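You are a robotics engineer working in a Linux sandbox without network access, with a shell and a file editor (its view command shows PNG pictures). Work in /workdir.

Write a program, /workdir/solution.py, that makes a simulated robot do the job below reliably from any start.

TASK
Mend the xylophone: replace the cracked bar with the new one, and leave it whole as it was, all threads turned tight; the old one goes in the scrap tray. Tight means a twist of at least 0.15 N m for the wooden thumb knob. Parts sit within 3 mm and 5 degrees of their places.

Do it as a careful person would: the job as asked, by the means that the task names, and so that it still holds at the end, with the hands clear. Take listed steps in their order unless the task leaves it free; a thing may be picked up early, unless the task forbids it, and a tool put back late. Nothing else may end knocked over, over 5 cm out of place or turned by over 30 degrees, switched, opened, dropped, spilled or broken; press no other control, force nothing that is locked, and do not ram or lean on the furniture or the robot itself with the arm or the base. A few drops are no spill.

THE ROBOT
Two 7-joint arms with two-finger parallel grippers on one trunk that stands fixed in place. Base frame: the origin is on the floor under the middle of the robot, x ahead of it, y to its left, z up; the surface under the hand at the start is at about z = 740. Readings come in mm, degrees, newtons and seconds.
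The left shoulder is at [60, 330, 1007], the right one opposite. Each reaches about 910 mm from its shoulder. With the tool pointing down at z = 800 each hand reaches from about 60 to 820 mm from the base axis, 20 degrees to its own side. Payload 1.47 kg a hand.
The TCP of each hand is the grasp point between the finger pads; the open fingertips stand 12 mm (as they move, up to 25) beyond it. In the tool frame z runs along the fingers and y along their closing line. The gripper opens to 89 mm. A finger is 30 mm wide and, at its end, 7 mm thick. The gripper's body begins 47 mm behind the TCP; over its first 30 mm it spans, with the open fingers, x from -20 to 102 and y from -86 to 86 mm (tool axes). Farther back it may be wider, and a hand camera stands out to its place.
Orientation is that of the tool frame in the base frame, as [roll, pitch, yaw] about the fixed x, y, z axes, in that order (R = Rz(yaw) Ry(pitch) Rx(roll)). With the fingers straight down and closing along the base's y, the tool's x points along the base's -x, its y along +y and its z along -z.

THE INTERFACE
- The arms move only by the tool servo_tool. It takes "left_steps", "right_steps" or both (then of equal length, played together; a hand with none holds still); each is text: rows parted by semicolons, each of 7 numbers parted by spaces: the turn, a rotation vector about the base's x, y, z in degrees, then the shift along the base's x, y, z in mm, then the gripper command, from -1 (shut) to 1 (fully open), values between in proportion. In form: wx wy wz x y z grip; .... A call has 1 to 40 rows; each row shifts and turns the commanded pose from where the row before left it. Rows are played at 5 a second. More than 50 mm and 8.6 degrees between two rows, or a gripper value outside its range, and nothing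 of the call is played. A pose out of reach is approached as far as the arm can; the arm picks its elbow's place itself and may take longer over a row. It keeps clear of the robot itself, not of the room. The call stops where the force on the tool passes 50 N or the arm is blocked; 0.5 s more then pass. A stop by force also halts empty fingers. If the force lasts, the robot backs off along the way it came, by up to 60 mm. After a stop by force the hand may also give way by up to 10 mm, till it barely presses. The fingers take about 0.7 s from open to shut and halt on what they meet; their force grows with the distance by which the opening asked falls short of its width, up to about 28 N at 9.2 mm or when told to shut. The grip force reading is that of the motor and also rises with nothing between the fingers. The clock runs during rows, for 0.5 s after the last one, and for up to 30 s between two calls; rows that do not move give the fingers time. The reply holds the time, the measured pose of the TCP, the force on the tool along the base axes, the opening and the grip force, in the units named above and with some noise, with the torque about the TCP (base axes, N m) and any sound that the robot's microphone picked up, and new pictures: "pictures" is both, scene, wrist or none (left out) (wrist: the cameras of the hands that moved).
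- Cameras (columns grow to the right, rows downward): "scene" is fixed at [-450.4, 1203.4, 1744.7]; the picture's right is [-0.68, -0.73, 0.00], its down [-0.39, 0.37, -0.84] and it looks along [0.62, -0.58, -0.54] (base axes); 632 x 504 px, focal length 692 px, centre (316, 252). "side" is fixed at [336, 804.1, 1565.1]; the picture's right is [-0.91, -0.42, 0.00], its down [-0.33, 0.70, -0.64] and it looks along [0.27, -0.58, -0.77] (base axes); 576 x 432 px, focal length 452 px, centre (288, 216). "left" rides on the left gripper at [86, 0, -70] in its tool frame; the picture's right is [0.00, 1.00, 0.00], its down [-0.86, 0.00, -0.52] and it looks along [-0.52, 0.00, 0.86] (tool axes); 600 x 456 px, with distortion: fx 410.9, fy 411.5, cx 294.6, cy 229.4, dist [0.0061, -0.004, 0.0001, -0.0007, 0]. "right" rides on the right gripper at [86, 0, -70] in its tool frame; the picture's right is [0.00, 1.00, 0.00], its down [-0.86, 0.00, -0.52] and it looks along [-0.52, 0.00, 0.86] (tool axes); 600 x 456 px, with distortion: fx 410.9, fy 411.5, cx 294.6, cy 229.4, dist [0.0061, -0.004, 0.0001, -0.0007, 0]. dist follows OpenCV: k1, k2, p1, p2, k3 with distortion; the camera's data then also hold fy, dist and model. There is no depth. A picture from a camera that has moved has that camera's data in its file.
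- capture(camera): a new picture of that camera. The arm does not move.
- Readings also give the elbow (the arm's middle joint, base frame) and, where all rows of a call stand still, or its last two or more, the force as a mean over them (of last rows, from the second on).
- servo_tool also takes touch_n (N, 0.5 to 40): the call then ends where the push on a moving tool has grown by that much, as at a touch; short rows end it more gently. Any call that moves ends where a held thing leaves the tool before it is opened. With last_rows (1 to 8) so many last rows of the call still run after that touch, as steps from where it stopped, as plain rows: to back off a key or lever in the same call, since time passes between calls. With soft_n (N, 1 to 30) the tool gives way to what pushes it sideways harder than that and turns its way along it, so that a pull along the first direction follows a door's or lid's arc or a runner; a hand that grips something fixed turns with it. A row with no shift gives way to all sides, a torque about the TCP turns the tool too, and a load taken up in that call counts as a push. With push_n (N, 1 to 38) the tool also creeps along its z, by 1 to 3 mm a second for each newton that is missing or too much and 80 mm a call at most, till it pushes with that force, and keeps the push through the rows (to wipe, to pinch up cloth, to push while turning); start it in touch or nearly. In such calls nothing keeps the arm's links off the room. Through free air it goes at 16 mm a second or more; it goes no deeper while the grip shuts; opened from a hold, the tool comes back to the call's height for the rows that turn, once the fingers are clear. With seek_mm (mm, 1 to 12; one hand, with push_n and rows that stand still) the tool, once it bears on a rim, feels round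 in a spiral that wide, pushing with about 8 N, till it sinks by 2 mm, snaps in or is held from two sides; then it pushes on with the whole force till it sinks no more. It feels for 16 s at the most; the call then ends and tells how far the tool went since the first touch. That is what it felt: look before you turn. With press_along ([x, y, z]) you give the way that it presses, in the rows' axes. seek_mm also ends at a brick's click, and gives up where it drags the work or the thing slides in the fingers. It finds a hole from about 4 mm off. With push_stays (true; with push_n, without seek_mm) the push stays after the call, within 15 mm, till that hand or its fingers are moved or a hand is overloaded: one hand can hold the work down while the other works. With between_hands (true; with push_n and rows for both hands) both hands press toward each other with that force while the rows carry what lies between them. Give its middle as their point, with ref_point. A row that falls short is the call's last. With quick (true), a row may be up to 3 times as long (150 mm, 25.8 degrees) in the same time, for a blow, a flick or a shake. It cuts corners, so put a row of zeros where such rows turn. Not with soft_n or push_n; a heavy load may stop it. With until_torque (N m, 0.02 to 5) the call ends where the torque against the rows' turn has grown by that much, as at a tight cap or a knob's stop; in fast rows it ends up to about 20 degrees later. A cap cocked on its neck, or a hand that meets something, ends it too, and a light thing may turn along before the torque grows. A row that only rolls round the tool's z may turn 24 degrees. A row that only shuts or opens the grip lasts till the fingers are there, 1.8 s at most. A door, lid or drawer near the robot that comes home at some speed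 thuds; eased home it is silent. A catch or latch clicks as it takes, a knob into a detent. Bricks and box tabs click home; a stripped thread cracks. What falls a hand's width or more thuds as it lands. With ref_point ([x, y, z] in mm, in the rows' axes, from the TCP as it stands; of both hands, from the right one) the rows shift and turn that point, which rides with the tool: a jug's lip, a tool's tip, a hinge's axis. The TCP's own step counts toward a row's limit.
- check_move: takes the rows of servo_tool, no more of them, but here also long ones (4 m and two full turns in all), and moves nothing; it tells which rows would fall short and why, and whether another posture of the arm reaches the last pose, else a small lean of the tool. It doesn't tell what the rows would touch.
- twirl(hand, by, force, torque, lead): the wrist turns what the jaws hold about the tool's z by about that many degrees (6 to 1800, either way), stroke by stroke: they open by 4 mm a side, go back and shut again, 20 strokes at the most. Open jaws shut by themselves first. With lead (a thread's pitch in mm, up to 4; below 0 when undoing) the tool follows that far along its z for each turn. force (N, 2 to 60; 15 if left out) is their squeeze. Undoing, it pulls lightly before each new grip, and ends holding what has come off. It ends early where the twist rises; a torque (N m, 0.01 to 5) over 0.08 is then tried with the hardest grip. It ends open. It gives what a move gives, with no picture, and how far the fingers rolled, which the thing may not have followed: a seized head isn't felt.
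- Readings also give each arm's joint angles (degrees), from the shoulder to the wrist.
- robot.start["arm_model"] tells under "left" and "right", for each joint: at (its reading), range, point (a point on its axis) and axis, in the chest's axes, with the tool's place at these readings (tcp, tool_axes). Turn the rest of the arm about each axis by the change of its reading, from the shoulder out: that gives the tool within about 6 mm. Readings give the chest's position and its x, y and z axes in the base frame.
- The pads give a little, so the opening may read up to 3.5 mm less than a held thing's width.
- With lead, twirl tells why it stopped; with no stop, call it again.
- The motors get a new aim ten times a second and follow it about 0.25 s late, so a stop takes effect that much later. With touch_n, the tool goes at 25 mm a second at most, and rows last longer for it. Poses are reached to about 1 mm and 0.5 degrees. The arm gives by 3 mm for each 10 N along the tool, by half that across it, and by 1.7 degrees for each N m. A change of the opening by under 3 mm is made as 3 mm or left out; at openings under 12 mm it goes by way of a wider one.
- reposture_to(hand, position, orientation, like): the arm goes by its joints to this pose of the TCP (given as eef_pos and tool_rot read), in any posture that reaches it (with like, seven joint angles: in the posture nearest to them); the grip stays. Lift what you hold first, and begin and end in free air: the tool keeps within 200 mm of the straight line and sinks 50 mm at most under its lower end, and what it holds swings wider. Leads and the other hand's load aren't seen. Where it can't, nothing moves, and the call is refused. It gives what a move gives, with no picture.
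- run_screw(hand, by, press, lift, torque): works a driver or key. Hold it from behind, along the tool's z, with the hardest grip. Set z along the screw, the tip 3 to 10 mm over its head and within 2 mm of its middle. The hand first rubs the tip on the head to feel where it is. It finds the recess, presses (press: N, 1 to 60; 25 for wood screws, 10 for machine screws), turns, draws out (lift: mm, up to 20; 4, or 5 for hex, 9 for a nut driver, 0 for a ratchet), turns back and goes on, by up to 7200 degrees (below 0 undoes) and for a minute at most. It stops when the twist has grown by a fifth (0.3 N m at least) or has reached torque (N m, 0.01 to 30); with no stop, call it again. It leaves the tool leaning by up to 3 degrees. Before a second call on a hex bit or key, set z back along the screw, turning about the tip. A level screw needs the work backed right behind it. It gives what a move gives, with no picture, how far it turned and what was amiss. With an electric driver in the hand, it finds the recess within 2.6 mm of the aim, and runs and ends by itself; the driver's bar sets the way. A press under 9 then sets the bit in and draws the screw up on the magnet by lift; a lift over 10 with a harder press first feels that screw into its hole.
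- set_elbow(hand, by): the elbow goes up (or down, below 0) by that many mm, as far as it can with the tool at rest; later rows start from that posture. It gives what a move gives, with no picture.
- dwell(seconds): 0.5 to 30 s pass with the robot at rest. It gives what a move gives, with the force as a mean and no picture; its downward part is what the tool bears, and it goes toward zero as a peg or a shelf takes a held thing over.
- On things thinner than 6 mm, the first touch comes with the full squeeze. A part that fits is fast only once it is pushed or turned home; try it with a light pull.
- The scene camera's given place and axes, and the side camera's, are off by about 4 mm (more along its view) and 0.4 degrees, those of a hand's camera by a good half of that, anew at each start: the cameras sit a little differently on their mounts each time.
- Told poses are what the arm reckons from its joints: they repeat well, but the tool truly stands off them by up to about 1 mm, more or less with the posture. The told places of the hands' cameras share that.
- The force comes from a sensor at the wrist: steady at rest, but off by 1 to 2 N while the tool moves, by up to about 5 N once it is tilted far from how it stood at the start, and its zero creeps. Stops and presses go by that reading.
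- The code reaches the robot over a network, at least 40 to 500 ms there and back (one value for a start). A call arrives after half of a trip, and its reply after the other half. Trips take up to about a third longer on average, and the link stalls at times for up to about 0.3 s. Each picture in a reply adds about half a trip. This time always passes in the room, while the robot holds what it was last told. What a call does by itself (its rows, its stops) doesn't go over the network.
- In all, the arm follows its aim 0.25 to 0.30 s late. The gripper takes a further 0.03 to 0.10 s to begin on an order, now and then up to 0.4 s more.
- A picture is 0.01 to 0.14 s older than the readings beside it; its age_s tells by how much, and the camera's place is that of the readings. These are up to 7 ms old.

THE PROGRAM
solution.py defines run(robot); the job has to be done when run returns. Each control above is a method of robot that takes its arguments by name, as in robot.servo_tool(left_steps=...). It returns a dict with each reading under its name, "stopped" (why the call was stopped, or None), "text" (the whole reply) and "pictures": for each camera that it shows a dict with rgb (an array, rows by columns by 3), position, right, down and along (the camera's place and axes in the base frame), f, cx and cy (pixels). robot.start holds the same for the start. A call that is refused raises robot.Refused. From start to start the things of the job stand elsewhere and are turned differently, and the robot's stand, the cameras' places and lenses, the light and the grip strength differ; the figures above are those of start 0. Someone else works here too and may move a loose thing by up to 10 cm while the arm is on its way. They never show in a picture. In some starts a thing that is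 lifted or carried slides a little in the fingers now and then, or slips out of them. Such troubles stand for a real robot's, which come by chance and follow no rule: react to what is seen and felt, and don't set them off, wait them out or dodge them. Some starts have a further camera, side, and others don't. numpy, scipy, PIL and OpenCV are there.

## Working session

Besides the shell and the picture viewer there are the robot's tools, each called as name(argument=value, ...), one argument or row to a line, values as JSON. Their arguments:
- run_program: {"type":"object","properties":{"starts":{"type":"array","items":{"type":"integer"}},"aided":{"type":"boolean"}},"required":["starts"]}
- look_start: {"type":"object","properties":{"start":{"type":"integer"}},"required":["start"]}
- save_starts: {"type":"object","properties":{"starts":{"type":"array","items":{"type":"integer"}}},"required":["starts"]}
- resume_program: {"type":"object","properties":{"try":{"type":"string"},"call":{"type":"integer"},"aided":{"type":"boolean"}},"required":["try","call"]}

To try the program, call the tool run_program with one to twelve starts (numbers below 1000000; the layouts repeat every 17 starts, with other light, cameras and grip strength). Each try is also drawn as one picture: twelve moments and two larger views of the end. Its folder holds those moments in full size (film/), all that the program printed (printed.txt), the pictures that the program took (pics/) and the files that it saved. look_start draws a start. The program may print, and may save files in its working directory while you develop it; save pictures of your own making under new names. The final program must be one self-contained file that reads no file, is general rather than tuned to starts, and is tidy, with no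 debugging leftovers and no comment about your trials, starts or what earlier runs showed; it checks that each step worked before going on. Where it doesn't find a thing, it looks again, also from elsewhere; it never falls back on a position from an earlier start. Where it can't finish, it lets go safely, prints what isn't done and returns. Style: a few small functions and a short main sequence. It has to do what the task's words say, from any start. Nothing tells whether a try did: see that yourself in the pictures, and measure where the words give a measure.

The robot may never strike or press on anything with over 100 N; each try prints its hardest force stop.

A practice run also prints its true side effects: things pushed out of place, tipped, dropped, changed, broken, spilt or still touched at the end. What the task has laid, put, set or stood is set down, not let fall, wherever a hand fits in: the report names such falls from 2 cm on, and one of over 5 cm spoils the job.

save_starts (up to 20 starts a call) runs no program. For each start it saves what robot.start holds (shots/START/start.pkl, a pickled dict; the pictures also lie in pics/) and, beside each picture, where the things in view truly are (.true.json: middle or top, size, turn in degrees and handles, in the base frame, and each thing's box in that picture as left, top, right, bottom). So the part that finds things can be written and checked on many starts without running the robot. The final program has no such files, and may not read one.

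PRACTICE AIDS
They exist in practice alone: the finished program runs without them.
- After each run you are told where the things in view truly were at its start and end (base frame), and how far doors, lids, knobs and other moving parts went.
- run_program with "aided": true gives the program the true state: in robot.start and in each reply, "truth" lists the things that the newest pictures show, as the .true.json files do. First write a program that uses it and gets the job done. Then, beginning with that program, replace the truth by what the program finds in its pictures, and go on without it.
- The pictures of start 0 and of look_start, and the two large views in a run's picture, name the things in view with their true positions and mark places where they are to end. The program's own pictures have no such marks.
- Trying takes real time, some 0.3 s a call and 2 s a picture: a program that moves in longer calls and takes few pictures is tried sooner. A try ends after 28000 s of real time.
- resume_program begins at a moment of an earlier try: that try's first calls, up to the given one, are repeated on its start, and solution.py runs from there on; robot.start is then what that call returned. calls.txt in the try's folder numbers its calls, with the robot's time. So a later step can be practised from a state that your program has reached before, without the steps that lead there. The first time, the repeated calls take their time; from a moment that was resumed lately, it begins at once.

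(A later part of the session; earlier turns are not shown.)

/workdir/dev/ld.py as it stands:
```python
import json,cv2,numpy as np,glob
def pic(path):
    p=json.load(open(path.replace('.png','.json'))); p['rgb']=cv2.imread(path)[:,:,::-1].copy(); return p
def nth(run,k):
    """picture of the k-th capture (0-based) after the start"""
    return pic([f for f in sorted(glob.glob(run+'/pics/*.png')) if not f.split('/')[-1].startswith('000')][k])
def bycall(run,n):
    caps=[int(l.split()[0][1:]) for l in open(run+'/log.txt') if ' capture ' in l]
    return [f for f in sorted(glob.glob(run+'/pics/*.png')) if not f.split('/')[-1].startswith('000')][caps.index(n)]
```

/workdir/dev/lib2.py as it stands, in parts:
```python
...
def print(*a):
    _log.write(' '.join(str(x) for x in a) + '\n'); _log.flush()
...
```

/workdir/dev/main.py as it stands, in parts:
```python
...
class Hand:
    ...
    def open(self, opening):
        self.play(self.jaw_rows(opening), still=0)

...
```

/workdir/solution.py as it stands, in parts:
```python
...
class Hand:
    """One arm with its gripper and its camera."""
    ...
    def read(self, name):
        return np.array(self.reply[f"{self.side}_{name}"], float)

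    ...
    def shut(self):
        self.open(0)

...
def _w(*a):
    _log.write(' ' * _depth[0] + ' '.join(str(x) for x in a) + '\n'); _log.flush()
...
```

```bash
cd /workdir; ls shots/0 shots/0/pics; python3 - <<'E'
import json,glob
f=glob.glob('/workdir/shots/0/**/*left.true.json',recursive=True)[0]
d=json.load(open(f)); print(type(d), (d.keys() if isinstance(d,dict) else len(d)))
L=d if isinstance(d,list) else d.get('things')
for t in L[:9]: print(t)
E
ls dev; for r in 011_start0 012_start0 013_start0 014_start6; do echo == $r; head -c 1500 runs/$r/printed.txt; done
```

```text
shots/0:
pics
start.pkl

shots/0/pics:
000_left.json
000_left.png
000_left.true.json
000_right.json
000_right.png
000_right.true.json
000_scene.json
000_scene.png
000_scene.true.json
000_side.json
000_side.png
000_side.true.json
<class 'dict'> dict_keys(['time_s', 'things'])
{'name': 'toy xylophone', 'centre': [641.0, 255.0, 765.0], 'size': [290.0, 135.0, 50.0], 'yaw': -90.0, 'tilt': 0, 'foot_top_z': [740.0, 790.0], 'box': [4, 226, 260, 324]}
{'name': 'red bar', 'centre': [641.0, 363.0, 776.0], 'size': [34.0, 172.0, 12.0], 'yaw': -90.0, 'tilt': 0, 'foot_top_z': [770.0, 782.0], 'box': [201, 224, 244, 348]}
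{'name': 'orange bar', 'centre': [641.0, 309.0, 776.0], 'size': [34.0, 161.0, 12.0], 'yaw': -90.0, 'tilt': 0, 'foot_top_z': [770.0, 782.0], 'box': [150, 228, 201, 345]}
{'name': 'yellow bar', 'centre': [641.0, 255.0, 776.0], 'size': [34.0, 150.0, 12.0], 'yaw': -90.0, 'tilt': 0, 'foot_top_z': [770.0, 782.0], 'box': [99, 232, 157, 341]}
{'name': 'new bar', 'centre': [647.0, 558.0, 758.0], 'size': [34.0, 139.0, 12.0], 'yaw': -98.0, 'tilt': 0, 'foot_top_z': [752.0, 764.0], 'box': [363, 233, 420, 332]}
{'name': 'blue bar', 'centre': [641.0, 147.0, 776.0], 'size': [34.0, 128.0, 12.0], 'yaw': -90.0, 'tilt': 0, 'foot_top_z': [770.0, 782.0], 'box': [1, 240, 65, 334]}
{'name': 'wooden thumb knob', 'centre': [591.0, 363.0, 790.0], 'size': [25.0, 25.0, 17.0], 'yaw': -90.0, 'tilt': 0, 'foot_top_z': [782.0, 799.0], 'box': [206, 251, 231, 275]}
{'name': 'wooden thumb knob', 'centre': [690.0, 363.0, 790.0], 'size': [25.0, 25.0, 17.0], 'yaw': -90.0, 'tilt': 0, 'foot_top_z': [782.0, 799.0], 'box': [215, 320, 237, 342]}
{'name': 'wooden thumb knob', 'centre': [594.0, 309.0, 790.0], 'size': [25.0, 25.0, 17.0], 'yaw': -90.0, 'tilt': 0, 'foot_top_z': [782.0, 799.0], 'box': [155, 253, 181, 277]}
a.jpg
a.png
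b.jpg
build.sh
col.py
cols.pkl
e1.py
e10.py
e11.py
e2.py
e3.py
e4.py
e5.py
e6.py
e7.py
e8.py
e9.py
e_reach.py
e_tight.py
geo.py
harness.py
kin.py
ld.py
lg.sh
lib.py
lib2.py
m.png
m_left_0.jpg
m_left_1.jpg
m_right_0.jpg
m_right_1.jpg
m_scene_0.jpg
m_scene_1.jpg
main.py
main_020.py
mont.py
sum2.py
sumry.py
t1.py
t10.py
t11.py
t12.py
t13.py
t14.py
t15.py
t2.py
t3.py
t4.py
t5.py
t6.py
t7.py
t8.py
t9.py
tq.py
vision.py
== 011_start0
== 012_start0
== 013_start0
Traceback (most recent call last):
  File "solution.py", line 795, in run
    try: _run(_Proxy(robot))
         ~~~~^^^^^^^^^^^^^^^
  File "solution.py", line 735, in run
    mend(robot, left, right)
    ~~~~^^^^^^^^^^^^^^^^^^^^
  File "solution.py", line 711, in mend
    calibrate(left, xylophone)
    ~~~~~~~~~^^^^^^^^^^^^^^^^^
  File "solution.py", line 764, in g
    try: r = f(*a, **k)
             ~^^^^^^^^^
  File "solution.py", line 409, in calibrate
    middle, views = find(hand, xylophone, 120), []
                    ~~~~^^^^^^^^^^^^^^^^^^^^^^
  File "solution.py", line 764, in g
    try: r = f(*a, **k)
             ~^^^^^^^^^
  File "solution.py", line 396, in find
    pose = thing.measure(hand.look(), near)
                         ~~~~~~~~~^^
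  File "solution.py", line 289, in look
    return View(self.robot.capture(camera=self.side)["pictures"][self.side], self.mount)
                ~~~~~~~~~~~~~~~~~~^^^^^^^^^^^^^^^^^^
  File "solution.py", line 777, in call
    _w('#%d' % _n[0], r['time'], 'capture', k['camera'], T or '')
                      ~^^^^^^^^
KeyError: 'time'
== 014_start6
Not finished: the scrap tray was not found.
```

```bash
cd /workdir; cat dev/e_tight.py; echo ------; cat dev/tq.py; echo -----; cut -c1-220 runs/019_start10/log.txt | head -70; cat runs/019_start10/printed.txt | head -60
```

```text
def run(robot):
    robot = _Proxy(robot); job = Job(robot); h = job.left
    job.right.rest()
    def truth():
        T = robot.capture(camera='scene')['truth']
        x = [t for t in T if 'xylo' in t['name']][0]
        g = np.array(x['centre'], float) + turn(yaw=x['yaw'] + 90).apply([-STUD_X, -54, 0])
        k = min((t for t in T if 'knob' in t['name']), key=lambda t: apart(t['centre'], g))
        return k, x
    def rep(tag):
        k, x = truth(); _w('RESULT', tag, 'knob-xylo yaw', k['yaw'] - x['yaw'], 'xylo', x['centre'], x['yaw'], 'knob', k['centre'], 'gf', h.read('grasp_force'), 't', h.reply['time']); return k
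    def tw(**k):
        h.reply = robot.twirl(hand='left', **k); _w('RESULT twirl', k, h.reply['stopped'], '|', ' '.join(l for l in h.reply['text'].split('\n') if not l.startswith(('left_', 'right_', 'chest', 'time')))[:300]); h.jaws = h.read('opening') / 44.5 - 1
    k = rep('start')
    grip = h.wound_to(level(k['centre'], 809), 0)
    h.open(35); h.go(raised(grip, 150)); h.settle(raised(grip, 28)); h.feel(809)
    def loosen():
        k, _ = truth()
        regrip(h, h.wound_to(level(k['centre'], 809), -30)); h.shut(); h.play(h.spin_rows(108)); rep('loosened'); h.open(35)
    loosen(); tw(by=200, torque=0.2, lead=1); rep('twirl .2')
    loosen(); tw(by=200, torque=0.3, lead=1); rep('twirl .3')
    loosen(); h.shut(); h.play(h.spin_rows(-200, 23.5), until_torque=0.1); rep('fast .1'); h.play(h.spin_rows(-54, 3)); rep('+54 slow'); h.open(35); rep('open')
    loosen(); h.shut(); h.play(h.spin_rows(-200, 6), until_torque=0.18); rep('slow .18'); h.play(h.spin_rows(-54, 6)); rep('+54 mid'); h.open(35); rep('open')
    h.shut(); ok = h.play(h.spin_rows(-54, 3), until_torque=0.2); rep('check .2 %s' % ok); h.open(35)
    h.clear()
------
import sys,re
# print tighten phases compactly: yaw:torque readings
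L=open(f'runs/{sys.argv[1]}/log.txt').read().split('\n'); on=False; out=''
for l in L:
    if '> tighten' in l: on=True; out=l.strip()+' '; last=None
    elif '< tighten' in l: on=False; print(out,'\n',l.strip())
    elif on and '#' in l and ' T ' in l:
        y=float(re.search(r' r \S+ \S+ (\S+)',l).group(1)); t=re.search(r' T (\S+)',l).group(1)
        out+= (' | %.0f: '%y if 'servo' in l else ' ')+t.replace('0.','.')
-----
start [ 686.5   38.9  848.3    0.5   -0.1 -147.6] [175.1 -80.7 -90.8  53.2 -81.9  94.5 -99. ] [ 353.1  301.8 1054. ] None ['left hand out of reach, approached as far as the arm can: row 2 (row 2: joint 1 at its end (1 is
left hand would fall short: row 1 (row 1: joint 1 at its end (1 is at the shoulder); short by 14.0 mm and 0.0 degrees; another posture of the arm reaches the last pose)
go [ 688.3   40.1  845.9    0.5   -0.1 -147.5] [175.3 -80.9 -90.9  52.6 -82.   94.4 -99.3] [ 352.9  300.9 1053. ] None ['left hand out of reach, approached as far as the arm can: row 1 (row 1: joint 1 at its end (1 is at
elbow -40 [ 688.2   39.9  846.1    0.5   -0.1 -147.5] [175.3 -80.8 -90.9  52.6 -82.   94.4 -99.3] [ 352.9  300.9 1053. ] None ['left hand out of reach, approached as far as the arm can: row 1']
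go [ 688.2   40.1  844.8    0.5    0.  -147.5] [175.3 -80.9 -91.   52.7 -82.1  94.3 -99.3] [ 353.   300.8 1051.9] None ['left hand out of reach, approached as far as the arm can: row 1 (row 1: joint 1 at its end (1 is at
elbow -40 [ 688.2   40.   844.8    0.5   -0.1 -147.5] [175.4 -82.8 -87.1  52.6 -85.8  96.2 -99.2] [ 353.8  300.9 1045.9] None ['left hand out of reach, approached as far as the arm can: row 1']
go [ 689.8   40.4  844.3    0.5   -0.1 -147.5] [175.6 -82.9 -87.3  52.  -85.9  96.1 -99.5] [ 354.   300.  1045.9] None ['left hand out of reach, approached as far as the arm can: row 1 (row 1: joint 1 at its end (1 is at
elbow 80 [ 689.8   40.5  844.5    0.5    0.  -147.5] [175.4 -81.  -91.   52.3 -82.1  94.1 -99.5] [ 352.9  301.  1052.2] None ['left hand out of reach, approached as far as the arm can: row 1']
go [ 689.5   40.3  842.9    0.5   -0.1 -147.5] [175.5 -81.1 -91.1  52.3 -82.2  94.1 -99.6] [ 353.1  300.  1051.1] None ['left hand out of reach, approached as far as the arm can: row 1 (row 1: joint 1 at its end (1 is at
elbow 40 [ 689.6   40.5  843.1    0.5    0.  -147.5] [175.5 -79.5 -94.2  52.5 -79.   92.6 -99.7] [ 352.   301.  1055.8] None ['left hand out of reach, approached as far as the arm can: row 1']
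go [ 689.7   39.7  842.1    0.5    0.4 -147.1] [175.4 -80.8 -91.8  52.7 -81.9  93.6 -98.8] [ 353.1  301.  1052.1] None ['left hand out of reach, approached as far as the arm can: row 1 (row 1: joint 1 at its end (1 is at
elbow 40 [ 690.3   40.9  842.3    0.5    0.4 -147.1] [175.4 -79.6 -94.3  52.7 -79.4  92.4 -99.1] [ 352.1  301.1 1056. ] None ['left hand out of reach, approached as far as the arm can: row 1']
go [ 690.7   40.9  841.1    0.5    0.3 -147.1] [175.5 -79.7 -94.3  52.5 -79.5  92.4 -99.2] [ 352.1  300.  1056.2] None ['left hand out of reach, approached as far as the arm can: row 1 (row 1: joint 1 at its end (1 is at
```

```bash
cd /workdir; for r in 017_start0 017_start17 017_start34 017_start51; do echo == $r; grep RESULT runs/$r/log.txt | cut -c1-330; done
```

```text
== 017_start0
RESULT start knob-xylo yaw 0.0 xylo [641.0, 255.0, 765.0] -90.0 knob [600.0, 201.0, 790.0] gf 0.2 t 0.0
RESULT loosened knob-xylo yaw 108.0 xylo [640.0, 254.0, 765.0] -90.0 knob [600.0, 201.0, 791.0] gf 27.8 t 23.8
RESULT twirl {'by': 200, 'torque': 0.2, 'lead': 1} the twist at the wrist rose to the torque asked for | fingers rolled: 114.0 strokes: 3 stopped: the twist at the wrist rose to the torque asked for
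RESULT twirl .2 knob-xylo yaw -6.0 xylo [640.0, 254.0, 765.0] -90.0 knob [600.0, 200.0, 790.0] gf 0.0 t 41.6
RESULT loosened knob-xylo yaw 97.0 xylo [640.0, 254.0, 765.0] -90.0 knob [599.0, 200.0, 791.0] gf 28.7 t 49.7
RESULT twirl {'by': 200, 'torque': 0.3, 'lead': 1} the twist at the wrist rose to the torque asked for | fingers rolled: 114.0 strokes: 3 stopped: the twist at the wrist rose to the torque asked for
RESULT twirl .3 knob-xylo yaw -10.0 xylo [640.0, 254.0, 765.0] -90.0 knob [599.0, 200.0, 790.0] gf 0.1 t 67.8
RESULT loosened knob-xylo yaw 65.0 xylo [639.0, 254.0, 765.0] -90.0 knob [599.0, 200.0, 791.0] gf 28.4 t 75.6
RESULT fast .1 knob-xylo yaw -1.0 xylo [639.0, 253.0, 765.0] -90.0 knob [598.0, 200.0, 790.0] gf 27.7 t 80.6
RESULT +54 slow knob-xylo yaw -9.0 xylo [639.0, 254.0, 765.0] -90.0 knob [598.0, 200.0, 790.0] gf 27.9 t 86.2
RESULT open knob-xylo yaw -9.0 xylo [639.0, 253.0, 765.0] -90.0 knob [598.0, 200.0, 790.0] gf 0.1 t 88.1
RESULT loosened knob-xylo yaw 61.0 xylo [638.0, 253.0, 765.0] -90.0 knob [598.0, 199.0, 791.0] gf 28.3 t 95.8
RESULT slow .18 knob-xylo yaw 0.0 xylo [638.0, 253.0, 765.0] -90.0 knob [598.0, 200.0, 790.0] gf 27.9 t 102.4
RESULT +54 mid knob-xylo yaw -9.0 xylo [638.0, 253.0, 765.0] -90.0 knob [598.0, 200.0, 790.0] gf 27.5 t 106.2
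RESULT open knob-xylo yaw -9.0 xylo [638.0, 253.0, 765.0] -90.0 knob [598.0, 200.0, 790.0] gf 0.1 t 108.1
RESULT check .2 False knob-xylo yaw -9.0 xylo [638.0, 253.0, 765.0] -90.0 knob [597.0, 200.0, 790.0] gf 27.6 t 112.3
== 017_start17
RESULT start knob-xylo yaw 0.0 xylo [641.0, 255.0, 765.0] -90.0 knob [600.0, 201.0, 790.0] gf 0.0 t 0.0
RESULT loosened knob-xylo yaw 105.0 xylo [641.0, 255.0, 765.0] -90.0 knob [600.0, 201.0, 791.0] gf 27.8 t 22.1
RESULT twirl {'by': 200, 'torque': 0.2, 'lead': 1} the twist at the wrist rose to the torque asked for | fingers rolled: 126.0 strokes: 3 stopped: the twist at the wrist rose to the torque asked for
RESULT twirl .2 knob-xylo yaw -10.0 xylo [640.0, 255.0, 765.0] -90.0 knob [600.0, 201.0, 790.0] gf 0.2 t 40.4
RESULT loosened knob-xylo yaw 69.0 xylo [640.0, 255.0, 765.0] -90.0 knob [600.0, 202.0, 791.0] gf 27.9 t 47.5
RESULT twirl {'by': 200, 'torque': 0.3, 'lead': 1} the twist at the wrist rose to the torque asked for | fingers rolled: 82.0 strokes: 3 stopped: the twist at the wrist rose to the torque asked for
RESULT twirl .3 knob-xylo yaw -11.0 xylo [640.0, 255.0, 765.0] -90.0 knob [600.0, 202.0, 790.0] gf 0.1 t 63.9
RESULT loosened knob-xylo yaw 70.0 xylo [640.0, 256.0, 765.0] -90.0 knob [600.0, 202.0, 791.0] gf 28.0 t 70.9
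RESULT fast .1 knob-xylo yaw 0.0 xylo [640.0, 256.0, 765.0] -90.0 knob [599.0, 202.0, 790.0] gf 27.9 t 75.8
RESULT +54 slow knob-xylo yaw -10.0 xylo [640.0, 256.0, 765.0] -90.0 knob [599.0, 202.0, 790.0] gf 27.7 t 81.2
RESULT open knob-xylo yaw -10.0 xylo [640.0, 256.0, 765.0] -90.0 knob [599.0, 202.0, 790.0] gf 0.1 t 82.9
RESULT loosened knob-xylo yaw 100.0 xylo [640.0, 256.0, 765.0] -91.0 knob [599.0, 203.0, 791.0] gf 28.2 t 89.8
RESULT slow .18 knob-xylo yaw 1.0 xylo [640.0, 256.0, 765.0] -91.0 knob [599.0, 203.0, 790.0] gf 27.5 t 98.0
RESULT +54 mid knob-xylo yaw -9.0 xylo [640.0, 256.0, 765.0] -91.0 knob [599.0, 203.0, 790.0] gf 28.2 t 101.5
RESULT open knob-xylo yaw -9.0 xylo [640.0, 256.0, 765.0] -91.0 knob [599.0, 203.0, 790.0] gf 0.0 t 103.2
RESULT check .2 False knob-xylo yaw -9.0 xylo [640.0, 256.0, 765.0] -91.0 knob [599.0, 203.0, 790.0] gf 27.9 t 106.9
== 017_start34
RESULT start knob-xylo yaw 0.0 xylo [641.0, 255.0, 765.0] -90.0 knob [600.0, 201.0, 790.0] gf 0.0 t 0.0
RESULT loosened knob-xylo yaw 109.0 xylo [641.0, 255.0, 765.0] -90.0 knob [600.0, 201.0, 791.0] gf 27.6 t 19.5
RESULT twirl {'by': 200, 'torque': 0.2, 'lead': 1} the twist at the wrist rose to the torque asked for | fingers rolled: 107.0 strokes: 3 stopped: the twist at the wrist rose to the torque asked for
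RESULT twirl .2 knob-xylo yaw -4.0 xylo [641.0, 255.0, 765.0] -90.0 knob [600.0, 201.0, 790.0] gf 0.0 t 36.0
RESULT loosened knob-xylo yaw 104.0 xylo [641.0, 255.0, 765.0] -90.0 knob [600.0, 201.0, 791.0] gf 27.8 t 41.4
RESULT twirl {'by': 200, 'torque': 0.3, 'lead': 1} the twist at the wrist rose to the torque asked for | fingers rolled: 113.0 strokes: 3 stopped: the twist at the wrist rose to the torque asked for
RESULT twirl .3 knob-xylo yaw -10.0 xylo [640.0, 255.0, 765.0] -90.0 knob [600.0, 201.0, 790.0] gf 0.1 t 58.2
RESULT loosened knob-xylo yaw 68.0 xylo [640.0, 255.0, 765.0] -90.0 knob [600.0, 201.0, 791.0] gf 28.0 t 63.6
RESULT fast .1 knob-xylo yaw 5.0 xylo [641.0, 255.0, 765.0] -90.0 knob [600.0, 201.0, 790.0] gf 28.0 t 67.7
RESULT +54 slow knob-xylo yaw -10.0 xylo [641.0, 255.0, 765.0] -90.0 knob [600.0, 201.0, 790.0] gf 27.8 t 72.4
RESULT open knob-xylo yaw -10.0 xylo [641.0, 255.0, 765.0] -90.0 knob [600.0, 201.0, 790.0] gf 0.1 t 73.5
RESULT loosened knob-xylo yaw 66.0 xylo [641.0, 255.0, 765.0] -90.0 knob [600.0, 201.0, 791.0] gf 27.6 t 78.7
RESULT slow .18 knob-xylo yaw 0.0 xylo [641.0, 255.0, 765.0] -90.0 knob [600.0, 201.0, 790.0] gf 27.2 t 84.0
RESULT +54 mid knob-xylo yaw -10.0 xylo [641.0, 255.0, 765.0] -90.0 knob [600.0, 201.0, 790.0] gf 27.4 t 86.9
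RESULT open knob-xylo yaw -10.0 xylo [641.0, 255.0, 765.0] -90.0 knob [600.0, 201.0, 790.0] gf 0.1 t 88.0
RESULT check .2 False knob-xylo yaw -10.0 xylo [641.0, 255.0, 765.0] -90.0 knob [600.0, 201.0, 790.0] gf 28.0 t 90.7
== 017_start51
RESULT start knob-xylo yaw 0.0 xylo [641.0, 255.0, 765.0] -90.0 knob [600.0, 201.0, 790.0] gf 0.1 t 0.0
RESULT loosened knob-xylo yaw 108.0 xylo [640.0, 255.0, 765.0] -90.0 knob [600.0, 201.0, 791.0] gf 27.9 t 20.5
RESULT twirl {'by': 200, 'torque': 0.2, 'lead': 1} the twist at the wrist rose to the torque asked for | fingers rolled: 113.0 strokes: 3 stopped: the twist at the wrist rose to the torque asked for
RESULT twirl .2 knob-xylo yaw -8.0 xylo [640.0, 255.0, 765.0] -90.0 knob [600.0, 201.0, 790.0] gf 0.0 t 37.7
RESULT loosened knob-xylo yaw 64.0 xylo [640.0, 255.0, 765.0] -90.0 knob [599.0, 201.0, 791.0] gf 27.8 t 43.5
RESULT twirl {'by': 200, 'torque': 0.3, 'lead': 1} None | fingers rolled: 200.0 strokes: 2
RESULT twirl .3 knob-xylo yaw -10.0 xylo [640.0, 255.0, 765.0] -90.0 knob [599.0, 201.0, 790.0] gf 0.1 t 54.5
RESULT loosened knob-xylo yaw 60.0 xylo [640.0, 254.0, 765.0] -90.0 knob [599.0, 201.0, 791.0] gf 27.7 t 60.7
RESULT fast .1 knob-xylo yaw 3.0 xylo [639.0, 254.0, 765.0] -90.0 knob [599.0, 201.0, 790.0] gf 27.5 t 64.6
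RESULT +54 slow knob-xylo yaw -8.0 xylo [639.0, 254.0, 765.0] -90.0 knob [599.0, 201.0, 790.0] gf 27.9 t 69.4
RESULT open knob-xylo yaw -8.0 xylo [639.0, 254.0, 765.0] -90.0 knob [599.0, 201.0, 790.0] gf 0.1 t 70.7
RESULT loosened knob-xylo yaw 70.0 xylo [639.0, 254.0, 765.0] -90.0 knob [599.0, 201.0, 791.0] gf 28.0 t 76.2
RESULT slow .18 knob-xylo yaw 0.0 xylo [640.0, 254.0, 765.0] -90.0 knob [599.0, 201.0, 790.0] gf 27.3 t 81.9
RESULT +54 mid knob-xylo yaw -9.0 xylo [640.0, 254.0, 765.0] -90.0 knob [599.0, 201.0, 790.0] gf 28.2 t 85.0
RESULT open knob-xylo yaw -9.0 xylo [640.0, 254.0, 765.0] -90.0 knob [599.0, 201.0, 790.0] gf 0.1 t 86.2
RESULT check .2 False knob-xylo yaw -9.0 xylo [640.0, 254.0, 765.0] -90.0 knob [599.0, 201.0, 790.0] gf 27.6 t 88.9
```

```bash
cd /workdir; cat dev/build.sh; cat > dev/e_drop.py <<'E'

# ---- development only: let the carried thing fall part way along its path
import zlib as _z
_run2 = run
def run(robot):
    rng = np.random.default_rng(_z.crc32(robot.start['pictures']['scene']['rgb'].tobytes()))
    plan = {'lay_bar': rng.uniform(0.1, 0.8), 'seat_bar': rng.uniform(0.2, 1.0)}
    import sys
    play = Hand.play
    def dropping(self, rows, still=1, **limits):
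        f = sys._getframe(1); who = f.f_back.f_code.co_name if f.f_code.co_name == 'go' else None
        if who in plan and self.jaws == -1:
            share = plan.pop(who); k = max(1, int(round(share * len(rows))))
            rows = [list(r) for r in rows[:k]]; rows[-1][6] = 44 / 44.5 - 1
            play(self, rows, still=0); _w('DROP', who, round(share, 2), self.pose); self.shut()
            _w('TRUTH', [(t['name'], t['centre'], t['yaw'], t['tilt']) for c in ('scene', self.side) for t in self.robot.capture(camera=c).get('truth') or [] if 'new' in t['name'] or 'crack' in t['name']])
            return False
        return play(self, rows, still, **limits)
    Hand.play = dropping
    _run2(robot)
E
sh dev/build.sh dev/e_drop.py; tail -22 solution.py | head -5; python3 -c "import ast;ast.parse(open('solution.py').read())"
```

```text
cd /workdir; cat dev/main.py dev/harness.py $1 > solution.py; python3 -c "import ast;ast.parse(open('solution.py').read())"
    try: _run(_Proxy(robot))
    except Exception as e: _w(_tb.format_exc()); print('CRASH', repr(e))

# ---- development only: let the carried thing fall part way along its path
import zlib as _z
```

run_program(
  starts=[119,120,121,122,123,124,125,127],
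  aided=true,
)

```text
start 119: the program ran to its end; ended at 357 s after 178 calls; force stops 0; side effects: none; picture: runs/022_start119/film.png
truly, at the start (base frame, mm): toy xylophone middle [641.0, 255.0, 765.0], turned -90.0 degrees; red bar middle [641.0, 363.0, 776.0], turned -90.0 degrees; orange bar middle [641.0, 309.0, 776.0], turned -90.0 degrees; yellow bar middle [641.0, 255.0, 776.0], turned -90.0 degrees; new bar middle [647.0, 558.0, 758.0], turned -98.0 degrees; blue bar middle [641.0, 147.0, 776.0], turned -90.0 degrees; wooden thumb knob middle [591.0, 363.0, 790.0], turned -90.0 degrees; wooden thumb knob middle [690.0, 363.0, 790.0], turned -90.0 degrees; wooden thumb knob middle [594.0, 309.0, 790.0], turned -90.0 degrees; wooden thumb knob middle [687.0, 309.0, 790.0], turned -90.0 degrees; wooden thumb knob middle [597.0, 255.0, 790.0], turned -90.0 degrees; wooden thumb knob middle [684.0, 255.0, 790.0], turned -90.0 degrees; wooden thumb knob middle [600.0, 201.0, 790.0], turned -90.0 degrees; wooden thumb knob middle [681.0, 201.0, 790.0], turned -90.0 degrees; wooden thumb knob middle [603.0, 147.0, 790.0], turned -90.0 degrees; wooden thumb knob middle [678.0, 147.0, 790.0], turned -90.0 degrees
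truly, at the end (base frame, mm): toy xylophone middle [640.0, 256.0, 765.0], turned -90.0 degrees; red bar middle [640.0, 364.0, 776.0], turned -90.0 degrees; orange bar middle [640.0, 310.0, 776.0], turned -90.0 degrees; yellow bar middle [640.0, 256.0, 776.0], turned -90.0 degrees; new bar middle [647.0, 558.0, 758.0], turned -98.0 degrees; blue bar middle [641.0, 148.0, 776.0], turned -90.0 degrees; wooden thumb knob middle [590.0, 363.0, 790.0], turned -90.0 degrees; wooden thumb knob middle [690.0, 364.0, 790.0], turned -90.0 degrees; wooden thumb knob middle [594.0, 309.0, 790.0], turned -90.0 degrees; wooden thumb knob middle [687.0, 310.0, 790.0], turned -90.0 degrees; wooden thumb knob middle [597.0, 255.0, 790.0], turned -90.0 degrees; wooden thumb knob middle [684.0, 256.0, 790.0], turned -90.0 degrees; wooden thumb knob middle [510.0, 171.0, 748.0], turned 56.0 degrees; wooden thumb knob middle [512.0, 233.0, 748.0], turned 48.0 degrees; wooden thumb knob middle [604.0, 147.0, 790.0], turned -90.0 degrees; wooden thumb knob middle [678.0, 148.0, 790.0], turned -90.0 degrees
Stopped: the cracked bar does not get into the tray. Not done: scrapping the cracked bar, fitting the new bar, screwing the far knob tight, screwing the near knob tight, putting the xylophone back in its place.

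start 120: the program ran to its end; ended at 458 s after 199 calls; force stops 0; side effects: none; picture: runs/022_start120/film.png
truly, at the start (base frame, mm): toy xylophone middle [676.0, 78.0, 765.0], turned -90.0 degrees; red bar middle [676.0, 186.0, 776.0], turned -90.0 degrees; orange bar middle [676.0, 132.0, 776.0], turned -90.0 degrees; yellow bar middle [676.0, 78.0, 776.0], turned -90.0 degrees; new bar middle [668.0, 365.0, 758.0], turned -100.0 degrees; blue bar middle [676.0, -30.0, 776.0], turned -90.0 degrees; wooden thumb knob middle [626.0, 186.0, 790.0], turned -90.0 degrees; wooden thumb knob middle [726.0, 186.0, 790.0], turned -90.0 degrees; wooden thumb knob middle [629.0, 132.0, 790.0], turned -90.0 degrees; wooden thumb knob middle [723.0, 132.0, 790.0], turned -90.0 degrees; wooden thumb knob middle [632.0, 78.0, 790.0], turned -90.0 degrees; wooden thumb knob middle [719.0, 78.0, 790.0], turned -90.0 degrees; wooden thumb knob middle [636.0, 24.0, 790.0], turned -90.0 degrees; wooden thumb knob middle [716.0, 24.0, 790.0], turned -90.0 degrees; wooden thumb knob middle [639.0, -30.0, 790.0], turned -90.0 degrees; wooden thumb knob middle [713.0, -30.0, 790.0], turned -90.0 degrees
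truly, at the end (base frame, mm): toy xylophone middle [654.0, 87.0, 765.0], turned -90.0 degrees; red bar middle [653.0, 195.0, 776.0], turned -90.0 degrees; orange bar middle [654.0, 141.0, 776.0], turned -90.0 degrees; yellow bar middle [654.0, 87.0, 776.0], turned -90.0 degrees; new bar middle [668.0, 365.0, 758.0], turned -100.0 degrees; blue bar middle [655.0, -21.0, 776.0], turned -90.0 degrees; wooden thumb knob middle [604.0, 194.0, 790.0], turned -90.0 degrees; wooden thumb knob middle [703.0, 195.0, 790.0], turned -90.0 degrees; wooden thumb knob middle [607.0, 140.0, 790.0], turned -90.0 degrees; wooden thumb knob middle [700.0, 141.0, 790.0], turned -90.0 degrees; wooden thumb knob middle [611.0, 86.0, 790.0], turned -90.0 degrees; wooden thumb knob middle [698.0, 87.0, 790.0], turned -90.0 degrees; wooden thumb knob middle [525.0, 1.0, 748.0], turned 41.0 degrees; wooden thumb knob middle [526.0, 65.0, 748.0], turned 46.0 degrees; wooden thumb knob middle [618.0, -22.0, 790.0], turned -90.0 degrees; wooden thumb knob middle [692.0, -21.0, 790.0], turned -90.0 degrees
Stopped: the cracked bar does not get into the tray. Not done: scrapping the cracked bar, fitting the new bar, screwing the far knob tight, screwing the near knob tight, putting the xylophone back in its place.

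start 121: the program ran to its end; ended at 610 s after 268 calls; force stops 0; side effects: none; picture: runs/022_start121/film.png
truly, at the start (base frame, mm): toy xylophone middle [605.0, 7.0, 765.0], turned -90.0 degrees; red bar middle [605.0, 115.0, 776.0], turned -90.0 degrees; orange bar middle [605.0, 61.0, 776.0], turned -90.0 degrees; yellow bar middle [605.0, 7.0, 776.0], turned -90.0 degrees; new bar middle [602.0, 309.0, 758.0], turned -101.0 degrees; blue bar middle [605.0, -101.0, 776.0], turned -90.0 degrees; wooden thumb knob middle [555.0, 115.0, 790.0], turned -90.0 degrees; wooden thumb knob middle [655.0, 115.0, 790.0], turned -90.0 degrees; wooden thumb knob middle [559.0, 61.0, 790.0], turned -90.0 degrees; wooden thumb knob middle [652.0, 61.0, 790.0], turned -90.0 degrees; wooden thumb knob middle [562.0, 7.0, 790.0], turned -90.0 degrees; wooden thumb knob middle [649.0, 7.0, 790.0], turned -90.0 degrees; wooden thumb knob middle [565.0, -47.0, 790.0], turned -90.0 degrees; wooden thumb knob middle [646.0, -47.0, 790.0], turned -90.0 degrees; wooden thumb knob middle [568.0, -101.0, 790.0], turned -90.0 degrees; wooden thumb knob middle [643.0, -101.0, 790.0], turned -90.0 degrees
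truly, at the end (base frame, mm): toy xylophone middle [606.0, 7.0, 765.0], turned -89.0 degrees; red bar middle [605.0, 115.0, 776.0], turned -89.0 degrees; orange bar middle [605.0, 61.0, 776.0], turned -89.0 degrees; yellow bar middle [606.0, 7.0, 776.0], turned -89.0 degrees; new bar middle [607.0, 260.0, 755.0], turned -100.0 degrees; blue bar middle [607.0, -101.0, 776.0], turned -89.0 degrees; wooden thumb knob middle [555.0, 115.0, 790.0], turned -89.0 degrees; wooden thumb knob middle [655.0, 116.0, 790.0], turned -89.0 degrees; wooden thumb knob middle [559.0, 61.0, 790.0], turned -89.0 degrees; wooden thumb knob middle [652.0, 62.0, 790.0], turned -89.0 degrees; wooden thumb knob middle [563.0, 7.0, 790.0], turned -89.0 degrees; wooden thumb knob middle [650.0, 8.0, 790.0], turned -89.0 degrees; wooden thumb knob middle [477.0, -79.0, 748.0], turned 51.0 degrees; wooden thumb knob middle [477.0, -15.0, 748.0], turned 38.0 degrees; wooden thumb knob middle [570.0, -101.0, 790.0], turned -89.0 degrees; wooden thumb knob middle [645.0, -100.0, 790.0], turned -89.0 degrees
Stopped: the new bar does not go onto its studs. Not done: fitting the new bar, screwing the far knob tight, screwing the near knob tight, putting the xylophone back in its place.

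start 122: the program ran to its end; ended at 652 s after 301 calls; force stops 0; side effects: none; picture: runs/022_start122/film.png
truly, at the start (base frame, mm): toy xylophone middle [638.0, 117.0, 765.0], turned -98.0 degrees; red bar middle [652.0, 224.0, 776.0], turned -98.0 degrees; orange bar middle [645.0, 171.0, 776.0], turned -98.0 degrees; yellow bar middle [638.0, 117.0, 776.0], turned -98.0 degrees; new bar middle [640.0, 405.0, 758.0], turned -94.0 degrees; blue bar middle [623.0, 10.0, 776.0], turned -98.0 degrees; wooden thumb knob middle [603.0, 231.0, 790.0], turned -98.0 degrees; wooden thumb knob middle [701.0, 218.0, 790.0], turned -98.0 degrees; wooden thumb knob middle [599.0, 177.0, 790.0], turned -98.0 degrees; wooden thumb knob middle [691.0, 164.0, 790.0], turned -98.0 degrees; wooden thumb knob middle [594.0, 123.0, 790.0], turned -98.0 degrees; wooden thumb knob middle [681.0, 111.0, 790.0], turned -98.0 degrees; wooden thumb knob middle [590.0, 69.0, 790.0], turned -98.0 degrees; wooden thumb knob middle [670.0, 58.0, 790.0], turned -98.0 degrees; wooden thumb knob middle [586.0, 15.0, 790.0], turned -98.0 degrees; wooden thumb knob middle [660.0, 5.0, 790.0], turned -98.0 degrees
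truly, at the end (base frame, mm): toy xylophone middle [635.0, 119.0, 765.0], turned -99.0 degrees; red bar middle [651.0, 225.0, 776.0], turned -99.0 degrees; orange bar middle [643.0, 172.0, 776.0], turned -99.0 degrees; yellow bar middle [635.0, 119.0, 776.0], turned -99.0 degrees; new bar middle [626.0, 65.0, 776.0], turned -99.0 degrees; blue bar middle [619.0, 12.0, 776.0], turned -99.0 degrees; wooden thumb knob middle [602.0, 233.0, 790.0], turned -99.0 degrees; wooden thumb knob middle [700.0, 218.0, 790.0], turned -99.0 degrees; wooden thumb knob middle [597.0, 179.0, 790.0], turned -99.0 degrees; wooden thumb knob middle [689.0, 165.0, 790.0], turned -99.0 degrees; wooden thumb knob middle [592.0, 125.0, 790.0], turned -99.0 degrees; wooden thumb knob middle [678.0, 112.0, 790.0], turned -99.0 degrees; wooden thumb knob middle [587.0, 71.0, 790.0], turned 147.0 degrees; wooden thumb knob middle [667.0, 59.0, 790.0], turned 166.0 degrees; wooden thumb knob middle [582.0, 17.0, 790.0], turned -99.0 degrees; wooden thumb knob middle [655.0, 6.0, 790.0], turned -99.0 degrees
The xylophone is mended.

start 123: the program ran to its end; ended at 328 s after 152 calls; force stops 0; side effects: none; picture: runs/022_start123/film.png
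truly, at the start (base frame, mm): toy xylophone middle [570.0, 113.0, 765.0], turned -90.0 degrees; red bar middle [570.0, 221.0, 776.0], turned -90.0 degrees; orange bar middle [570.0, 167.0, 776.0], turned -90.0 degrees; yellow bar middle [570.0, 113.0, 776.0], turned -90.0 degrees; new bar middle [576.0, 411.0, 758.0], turned -98.0 degrees; blue bar middle [570.0, 5.0, 776.0], turned -90.0 degrees; wooden thumb knob middle [520.0, 221.0, 790.0], turned -90.0 degrees; wooden thumb knob middle [620.0, 221.0, 790.0], turned -90.0 degrees; wooden thumb knob middle [523.0, 167.0, 790.0], turned -90.0 degrees; wooden thumb knob middle [617.0, 167.0, 790.0], turned -90.0 degrees; wooden thumb knob middle [526.0, 113.0, 790.0], turned -90.0 degrees; wooden thumb knob middle [613.0, 113.0, 790.0], turned -90.0 degrees; wooden thumb knob middle [530.0, 59.0, 790.0], turned -90.0 degrees; wooden thumb knob middle [610.0, 59.0, 790.0], turned -90.0 degrees; wooden thumb knob middle [533.0, 5.0, 790.0], turned -90.0 degrees; wooden thumb knob middle [607.0, 5.0, 790.0], turned -90.0 degrees
truly, at the end (base frame, mm): toy xylophone middle [569.0, 113.0, 765.0], turned -90.0 degrees; red bar middle [569.0, 221.0, 776.0], turned -90.0 degrees; orange bar middle [569.0, 167.0, 776.0], turned -90.0 degrees; yellow bar middle [569.0, 113.0, 776.0], turned -90.0 degrees; new bar middle [576.0, 411.0, 758.0], turned -98.0 degrees; blue bar middle [570.0, 5.0, 776.0], turned -90.0 degrees; wooden thumb knob middle [520.0, 221.0, 790.0], turned -90.0 degrees; wooden thumb knob middle [619.0, 221.0, 790.0], turned -90.0 degrees; wooden thumb knob middle [523.0, 167.0, 790.0], turned -90.0 degrees; wooden thumb knob middle [616.0, 167.0, 790.0], turned -90.0 degrees; wooden thumb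 knob middle [526.0, 113.0, 790.0], turned -90.0 degrees; wooden thumb knob middle [613.0, 113.0, 790.0], turned -90.0 degrees; wooden thumb knob middle [439.0, 28.0, 748.0], turned 39.0 degrees; wooden thumb knob middle [440.0, 92.0, 748.0], turned 45.0 degrees; wooden thumb knob middle [532.0, 5.0, 790.0], turned -90.0 degrees; wooden thumb knob middle [607.0, 5.0, 790.0], turned -90.0 degrees
Stopped: the cracked bar was not found. Not done: scrapping the cracked bar, fitting the new bar, screwing the far knob tight, screwing the near knob tight, putting the xylophone back in its place.

start 124: the program ran to its end; ended at 422 s after 191 calls; force stops 0; side effects: none; picture: runs/022_start124/film.png
truly, at the start (base frame, mm): toy xylophone middle [641.0, 113.0, 765.0], turned -90.0 degrees; red bar middle [641.0, 221.0, 776.0], turned -90.0 degrees; orange bar middle [641.0, 167.0, 776.0], turned -90.0 degrees; yellow bar middle [641.0, 113.0, 776.0], turned -90.0 degrees; new bar middle [630.0, 398.0, 758.0], turned -92.0 degrees; blue bar middle [641.0, 5.0, 776.0], turned -90.0 degrees; wooden thumb knob middle [591.0, 221.0, 790.0], turned -90.0 degrees; wooden thumb knob middle [690.0, 221.0, 790.0], turned -90.0 degrees; wooden thumb knob middle [594.0, 167.0, 790.0], turned -90.0 degrees; wooden thumb knob middle [687.0, 167.0, 790.0], turned -90.0 degrees; wooden thumb knob middle [597.0, 113.0, 790.0], turned -90.0 degrees; wooden thumb knob middle [684.0, 113.0, 790.0], turned -90.0 degrees; wooden thumb knob middle [600.0, 59.0, 790.0], turned -90.0 degrees; wooden thumb knob middle [681.0, 59.0, 790.0], turned -90.0 degrees; wooden thumb knob middle [603.0, 5.0, 790.0], turned -90.0 degrees; wooden thumb knob middle [678.0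, 5.0, 790.0], turned -90.0 degrees
truly, at the end (base frame, mm): toy xylophone middle [640.0, 112.0, 765.0], turned -90.0 degrees; red bar middle [641.0, 220.0, 776.0], turned -90.0 degrees; orange bar middle [641.0, 166.0, 776.0], turned -90.0 degrees; yellow bar middle [640.0, 112.0, 776.0], turned -90.0 degrees; new bar middle [637.0, 197.0, 788.0], turned -90.0 degrees; blue bar middle [640.0, 4.0, 776.0], turned -90.0 degrees; wooden thumb knob middle [591.0, 220.0, 790.0], turned -90.0 degrees; wooden thumb knob middle [594.0, 166.0, 790.0], turned -90.0 degrees; wooden thumb knob middle [597.0, 112.0, 790.0], turned -90.0 degrees; wooden thumb knob middle [684.0, 112.0, 790.0], turned -90.0 degrees; wooden thumb knob middle [511.0, 27.0, 748.0], turned 42.0 degrees; wooden thumb knob middle [511.0, 91.0, 748.0], turned 47.0 degrees; wooden thumb knob middle [603.0, 4.0, 790.0], turned -90.0 degrees; cracked bar middle [623.0, -186.0, 750.0], turned 84.0 degrees; scrap tray middle [623.0, -186.0, 754.0], turned -96.0 degrees; white spares tray middle [630.0, 398.0, 747.0], turned -92.0 degrees
Stopped: the new bar was not found. Not done: fitting the new bar, screwing the far knob tight, screwing the near knob tight, putting the xylophone back in its place.

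start 125: the program ran to its end; ended at 364 s after 177 calls; force stops 0; side effects: none; picture: runs/022_start125/film.png
truly, at the start (base frame, mm): toy xylophone middle [676.0, 149.0, 765.0], turned -90.0 degrees; red bar middle [676.0, 257.0, 776.0], turned -90.0 degrees; orange bar middle [676.0, 203.0, 776.0], turned -90.0 degrees; yellow bar middle [676.0, 149.0, 776.0], turned -90.0 degrees; new bar middle [672.0, 450.0, 758.0], turned -83.0 degrees; blue bar middle [676.0, 41.0, 776.0], turned -90.0 degrees; wooden thumb knob middle [626.0, 257.0, 790.0], turned -90.0 degrees; wooden thumb knob middle [726.0, 257.0, 790.0], turned -90.0 degrees; wooden thumb knob middle [629.0, 203.0, 790.0], turned -90.0 degrees; wooden thumb knob middle [723.0, 203.0, 790.0], turned -90.0 degrees; wooden thumb knob middle [632.0, 149.0, 790.0], turned -90.0 degrees; wooden thumb knob middle [719.0, 149.0, 790.0], turned -90.0 degrees; wooden thumb knob middle [636.0, 95.0, 790.0], turned -90.0 degrees; wooden thumb knob middle [716.0, 95.0, 790.0], turned -90.0 degrees; wooden thumb knob middle [639.0, 41.0, 790.0], turned -90.0 degrees; wooden thumb knob middle [713.0, 41.0, 790.0], turned -90.0 degrees
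truly, at the end (base frame, mm): toy xylophone middle [675.0, 149.0, 765.0], turned -90.0 degrees; red bar middle [675.0, 257.0, 776.0], turned -90.0 degrees; orange bar middle [675.0, 203.0, 776.0], turned -90.0 degrees; yellow bar middle [675.0, 149.0, 776.0], turned -90.0 degrees; new bar middle [672.0, 450.0, 758.0], turned -83.0 degrees; blue bar middle [675.0, 41.0, 776.0], turned -90.0 degrees; wooden thumb knob middle [625.0, 257.0, 790.0], turned -90.0 degrees; wooden thumb knob middle [725.0, 256.0, 790.0], turned -90.0 degrees; wooden thumb knob middle [628.0, 203.0, 790.0], turned -90.0 degrees; wooden thumb knob middle [722.0, 202.0, 790.0], turned -90.0 degrees; wooden thumb knob middle [631.0, 149.0, 790.0], turned -90.0 degrees; wooden thumb knob middle [718.0, 148.0, 790.0], turned -90.0 degrees; wooden thumb knob middle [547.0, 62.0, 748.0], turned 48.0 degrees; wooden thumb knob middle [547.0, 125.0, 748.0], turned 50.0 degrees; wooden thumb knob middle [637.0, 41.0, 790.0], turned -90.0 degrees; wooden thumb knob middle [712.0, 40.0, 790.0], turned -90.0 degrees
Stopped: the cracked bar does not get into the tray. Not done: scrapping the cracked bar, fitting the new bar, screwing the far knob tight, screwing the near knob tight, putting the xylophone back in its place.

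start 127: the program ran to its end; ended at 669 s after 289 calls; force stops 0; side effects: none; picture: runs/022_start127/film.png
truly, at the start (base frame, mm): toy xylophone middle [641.0, 255.0, 765.0], turned -90.0 degrees; red bar middle [641.0, 363.0, 776.0], turned -90.0 degrees; orange bar middle [641.0, 309.0, 776.0], turned -90.0 degrees; yellow bar middle [641.0, 255.0, 776.0], turned -90.0 degrees; new bar middle [619.0, 545.0, 758.0], turned -108.0 degrees; blue bar middle [641.0, 147.0, 776.0], turned -90.0 degrees; wooden thumb knob middle [591.0, 363.0, 790.0], turned -90.0 degrees; wooden thumb knob middle [690.0, 363.0, 790.0], turned -90.0 degrees; wooden thumb knob middle [594.0, 309.0, 790.0], turned -90.0 degrees; wooden thumb knob middle [687.0, 309.0, 790.0], turned -90.0 degrees; wooden thumb knob middle [597.0, 255.0, 790.0], turned -90.0 degrees; wooden thumb knob middle [684.0, 255.0, 790.0], turned -90.0 degrees; wooden thumb knob middle [600.0, 201.0, 790.0], turned -90.0 degrees; wooden thumb knob middle [681.0, 201.0, 790.0], turned -90.0 degrees; wooden thumb knob middle [603.0, 147.0, 790.0], turned -90.0 degrees; wooden thumb knob middle [678.0, 147.0, 790.0], turned -90.0 degrees
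truly, at the end (base frame, mm): toy xylophone middle [639.0, 255.0, 765.0], turned -90.0 degrees; red bar middle [640.0, 363.0, 776.0], turned -90.0 degrees; orange bar middle [640.0, 309.0, 776.0], turned -90.0 degrees; yellow bar middle [639.0, 255.0, 776.0], turned -90.0 degrees; new bar middle [639.0, 201.0, 776.0], turned -90.0 degrees; blue bar middle [639.0, 147.0, 776.0], turned -90.0 degrees; wooden thumb knob middle [590.0, 363.0, 790.0], turned -90.0 degrees; wooden thumb knob middle [690.0, 363.0, 790.0], turned -90.0 degrees; wooden thumb knob middle [593.0, 309.0, 790.0], turned -90.0 degrees; wooden thumb knob middle [686.0, 309.0, 790.0], turned -90.0 degrees; wooden thumb knob middle [596.0, 255.0, 790.0], turned -90.0 degrees; wooden thumb knob middle [683.0, 255.0, 790.0], turned -90.0 degrees; wooden thumb knob middle [599.0, 201.0, 790.0], turned -156.0 degrees; wooden thumb knob middle [680.0, 201.0, 790.0], turned -178.0 degrees; wooden thumb knob middle [602.0, 147.0, 790.0], turned -90.0 degrees; wooden thumb knob middle [676.0, 147.0, 790.0], turned -90.0 degrees
The xylophone is mended.
```

```bash
cd /workdir; grep -h -A3 DROP runs/022_*/log.txt | grep 'DROP\|TRUTH' | cut -c1-230; python3 - <<'E'
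import sys,re,glob; sys.path.insert(0,'dev')
from ld import *
ims=[]
for run in sorted(glob.glob('runs/022_*')):
    L=open(run+'/log.txt').read().split('\n')
    for i,l in enumerate(L):
        if 'DROP' in l:
            n=[int(re.search(r'#(\d+)',L[j])[1]) for j in range(i,len(L)) if 'capture' in L[j] and any(k in L[j+1] for k in ('cracked bar','new bar'))][0]
            im=cv2.imread(bycall(run,n)); im=cv2.resize(im,(400,304)); cv2.putText(im,run[-3:]+' '+l.split()[1]+' #%d'%n,(5,20),0,0.6,(255,255,255),2); ims.append(im)
while len(ims)%4: ims.append(0*ims[0])
cv2.imwrite('dev/m.png',np.vstack([np.hstack(ims[i:i+4]) for i in range(0,len(ims),4)]))
E
```

```text
  DROP lay_bar 0.3 [635.8 129.  832.2   0.1   0.1   1.5]
  DROP lay_bar 0.25 [654.2 -14.5 832.1   0.1  -0.2  -0. ]
  DROP lay_bar 0.44 [ 603.1 -140.6  833.1    0.     0.1   -3. ]
  DROP seat_bar 0.23 [603.2 237.2 828.   -0.1  -0.3  -8.3]
  DROP lay_bar 0.31 [625.1  -9.2 834.4   0.2   0.2  -3.7]
  DROP seat_bar 0.29 [635.8 308.8 827.    0.   -0.7  -4.7]
  DROP lay_bar 0.57 [549.9 -78.4 832.7   0.1   0.2   9.4]
  DROP lay_bar 0.68 [ 627.6 -114.2  832.5    0.1   -0.3   -3.9]
  DROP seat_bar 0.59 [635.6 202.9 828.7   0.   -0.6  -1.7]
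  DROP lay_bar 0.69 [641.9 -64.6 835.5   0.4  -9.9  -6.9]
  DROP lay_bar 0.26 [635.4 126.3 833.9   0.3   0.1  -3.5]
  DROP seat_bar 0.36 [625.8 421.9 829.    0.2  -0.5 -11.7]
```

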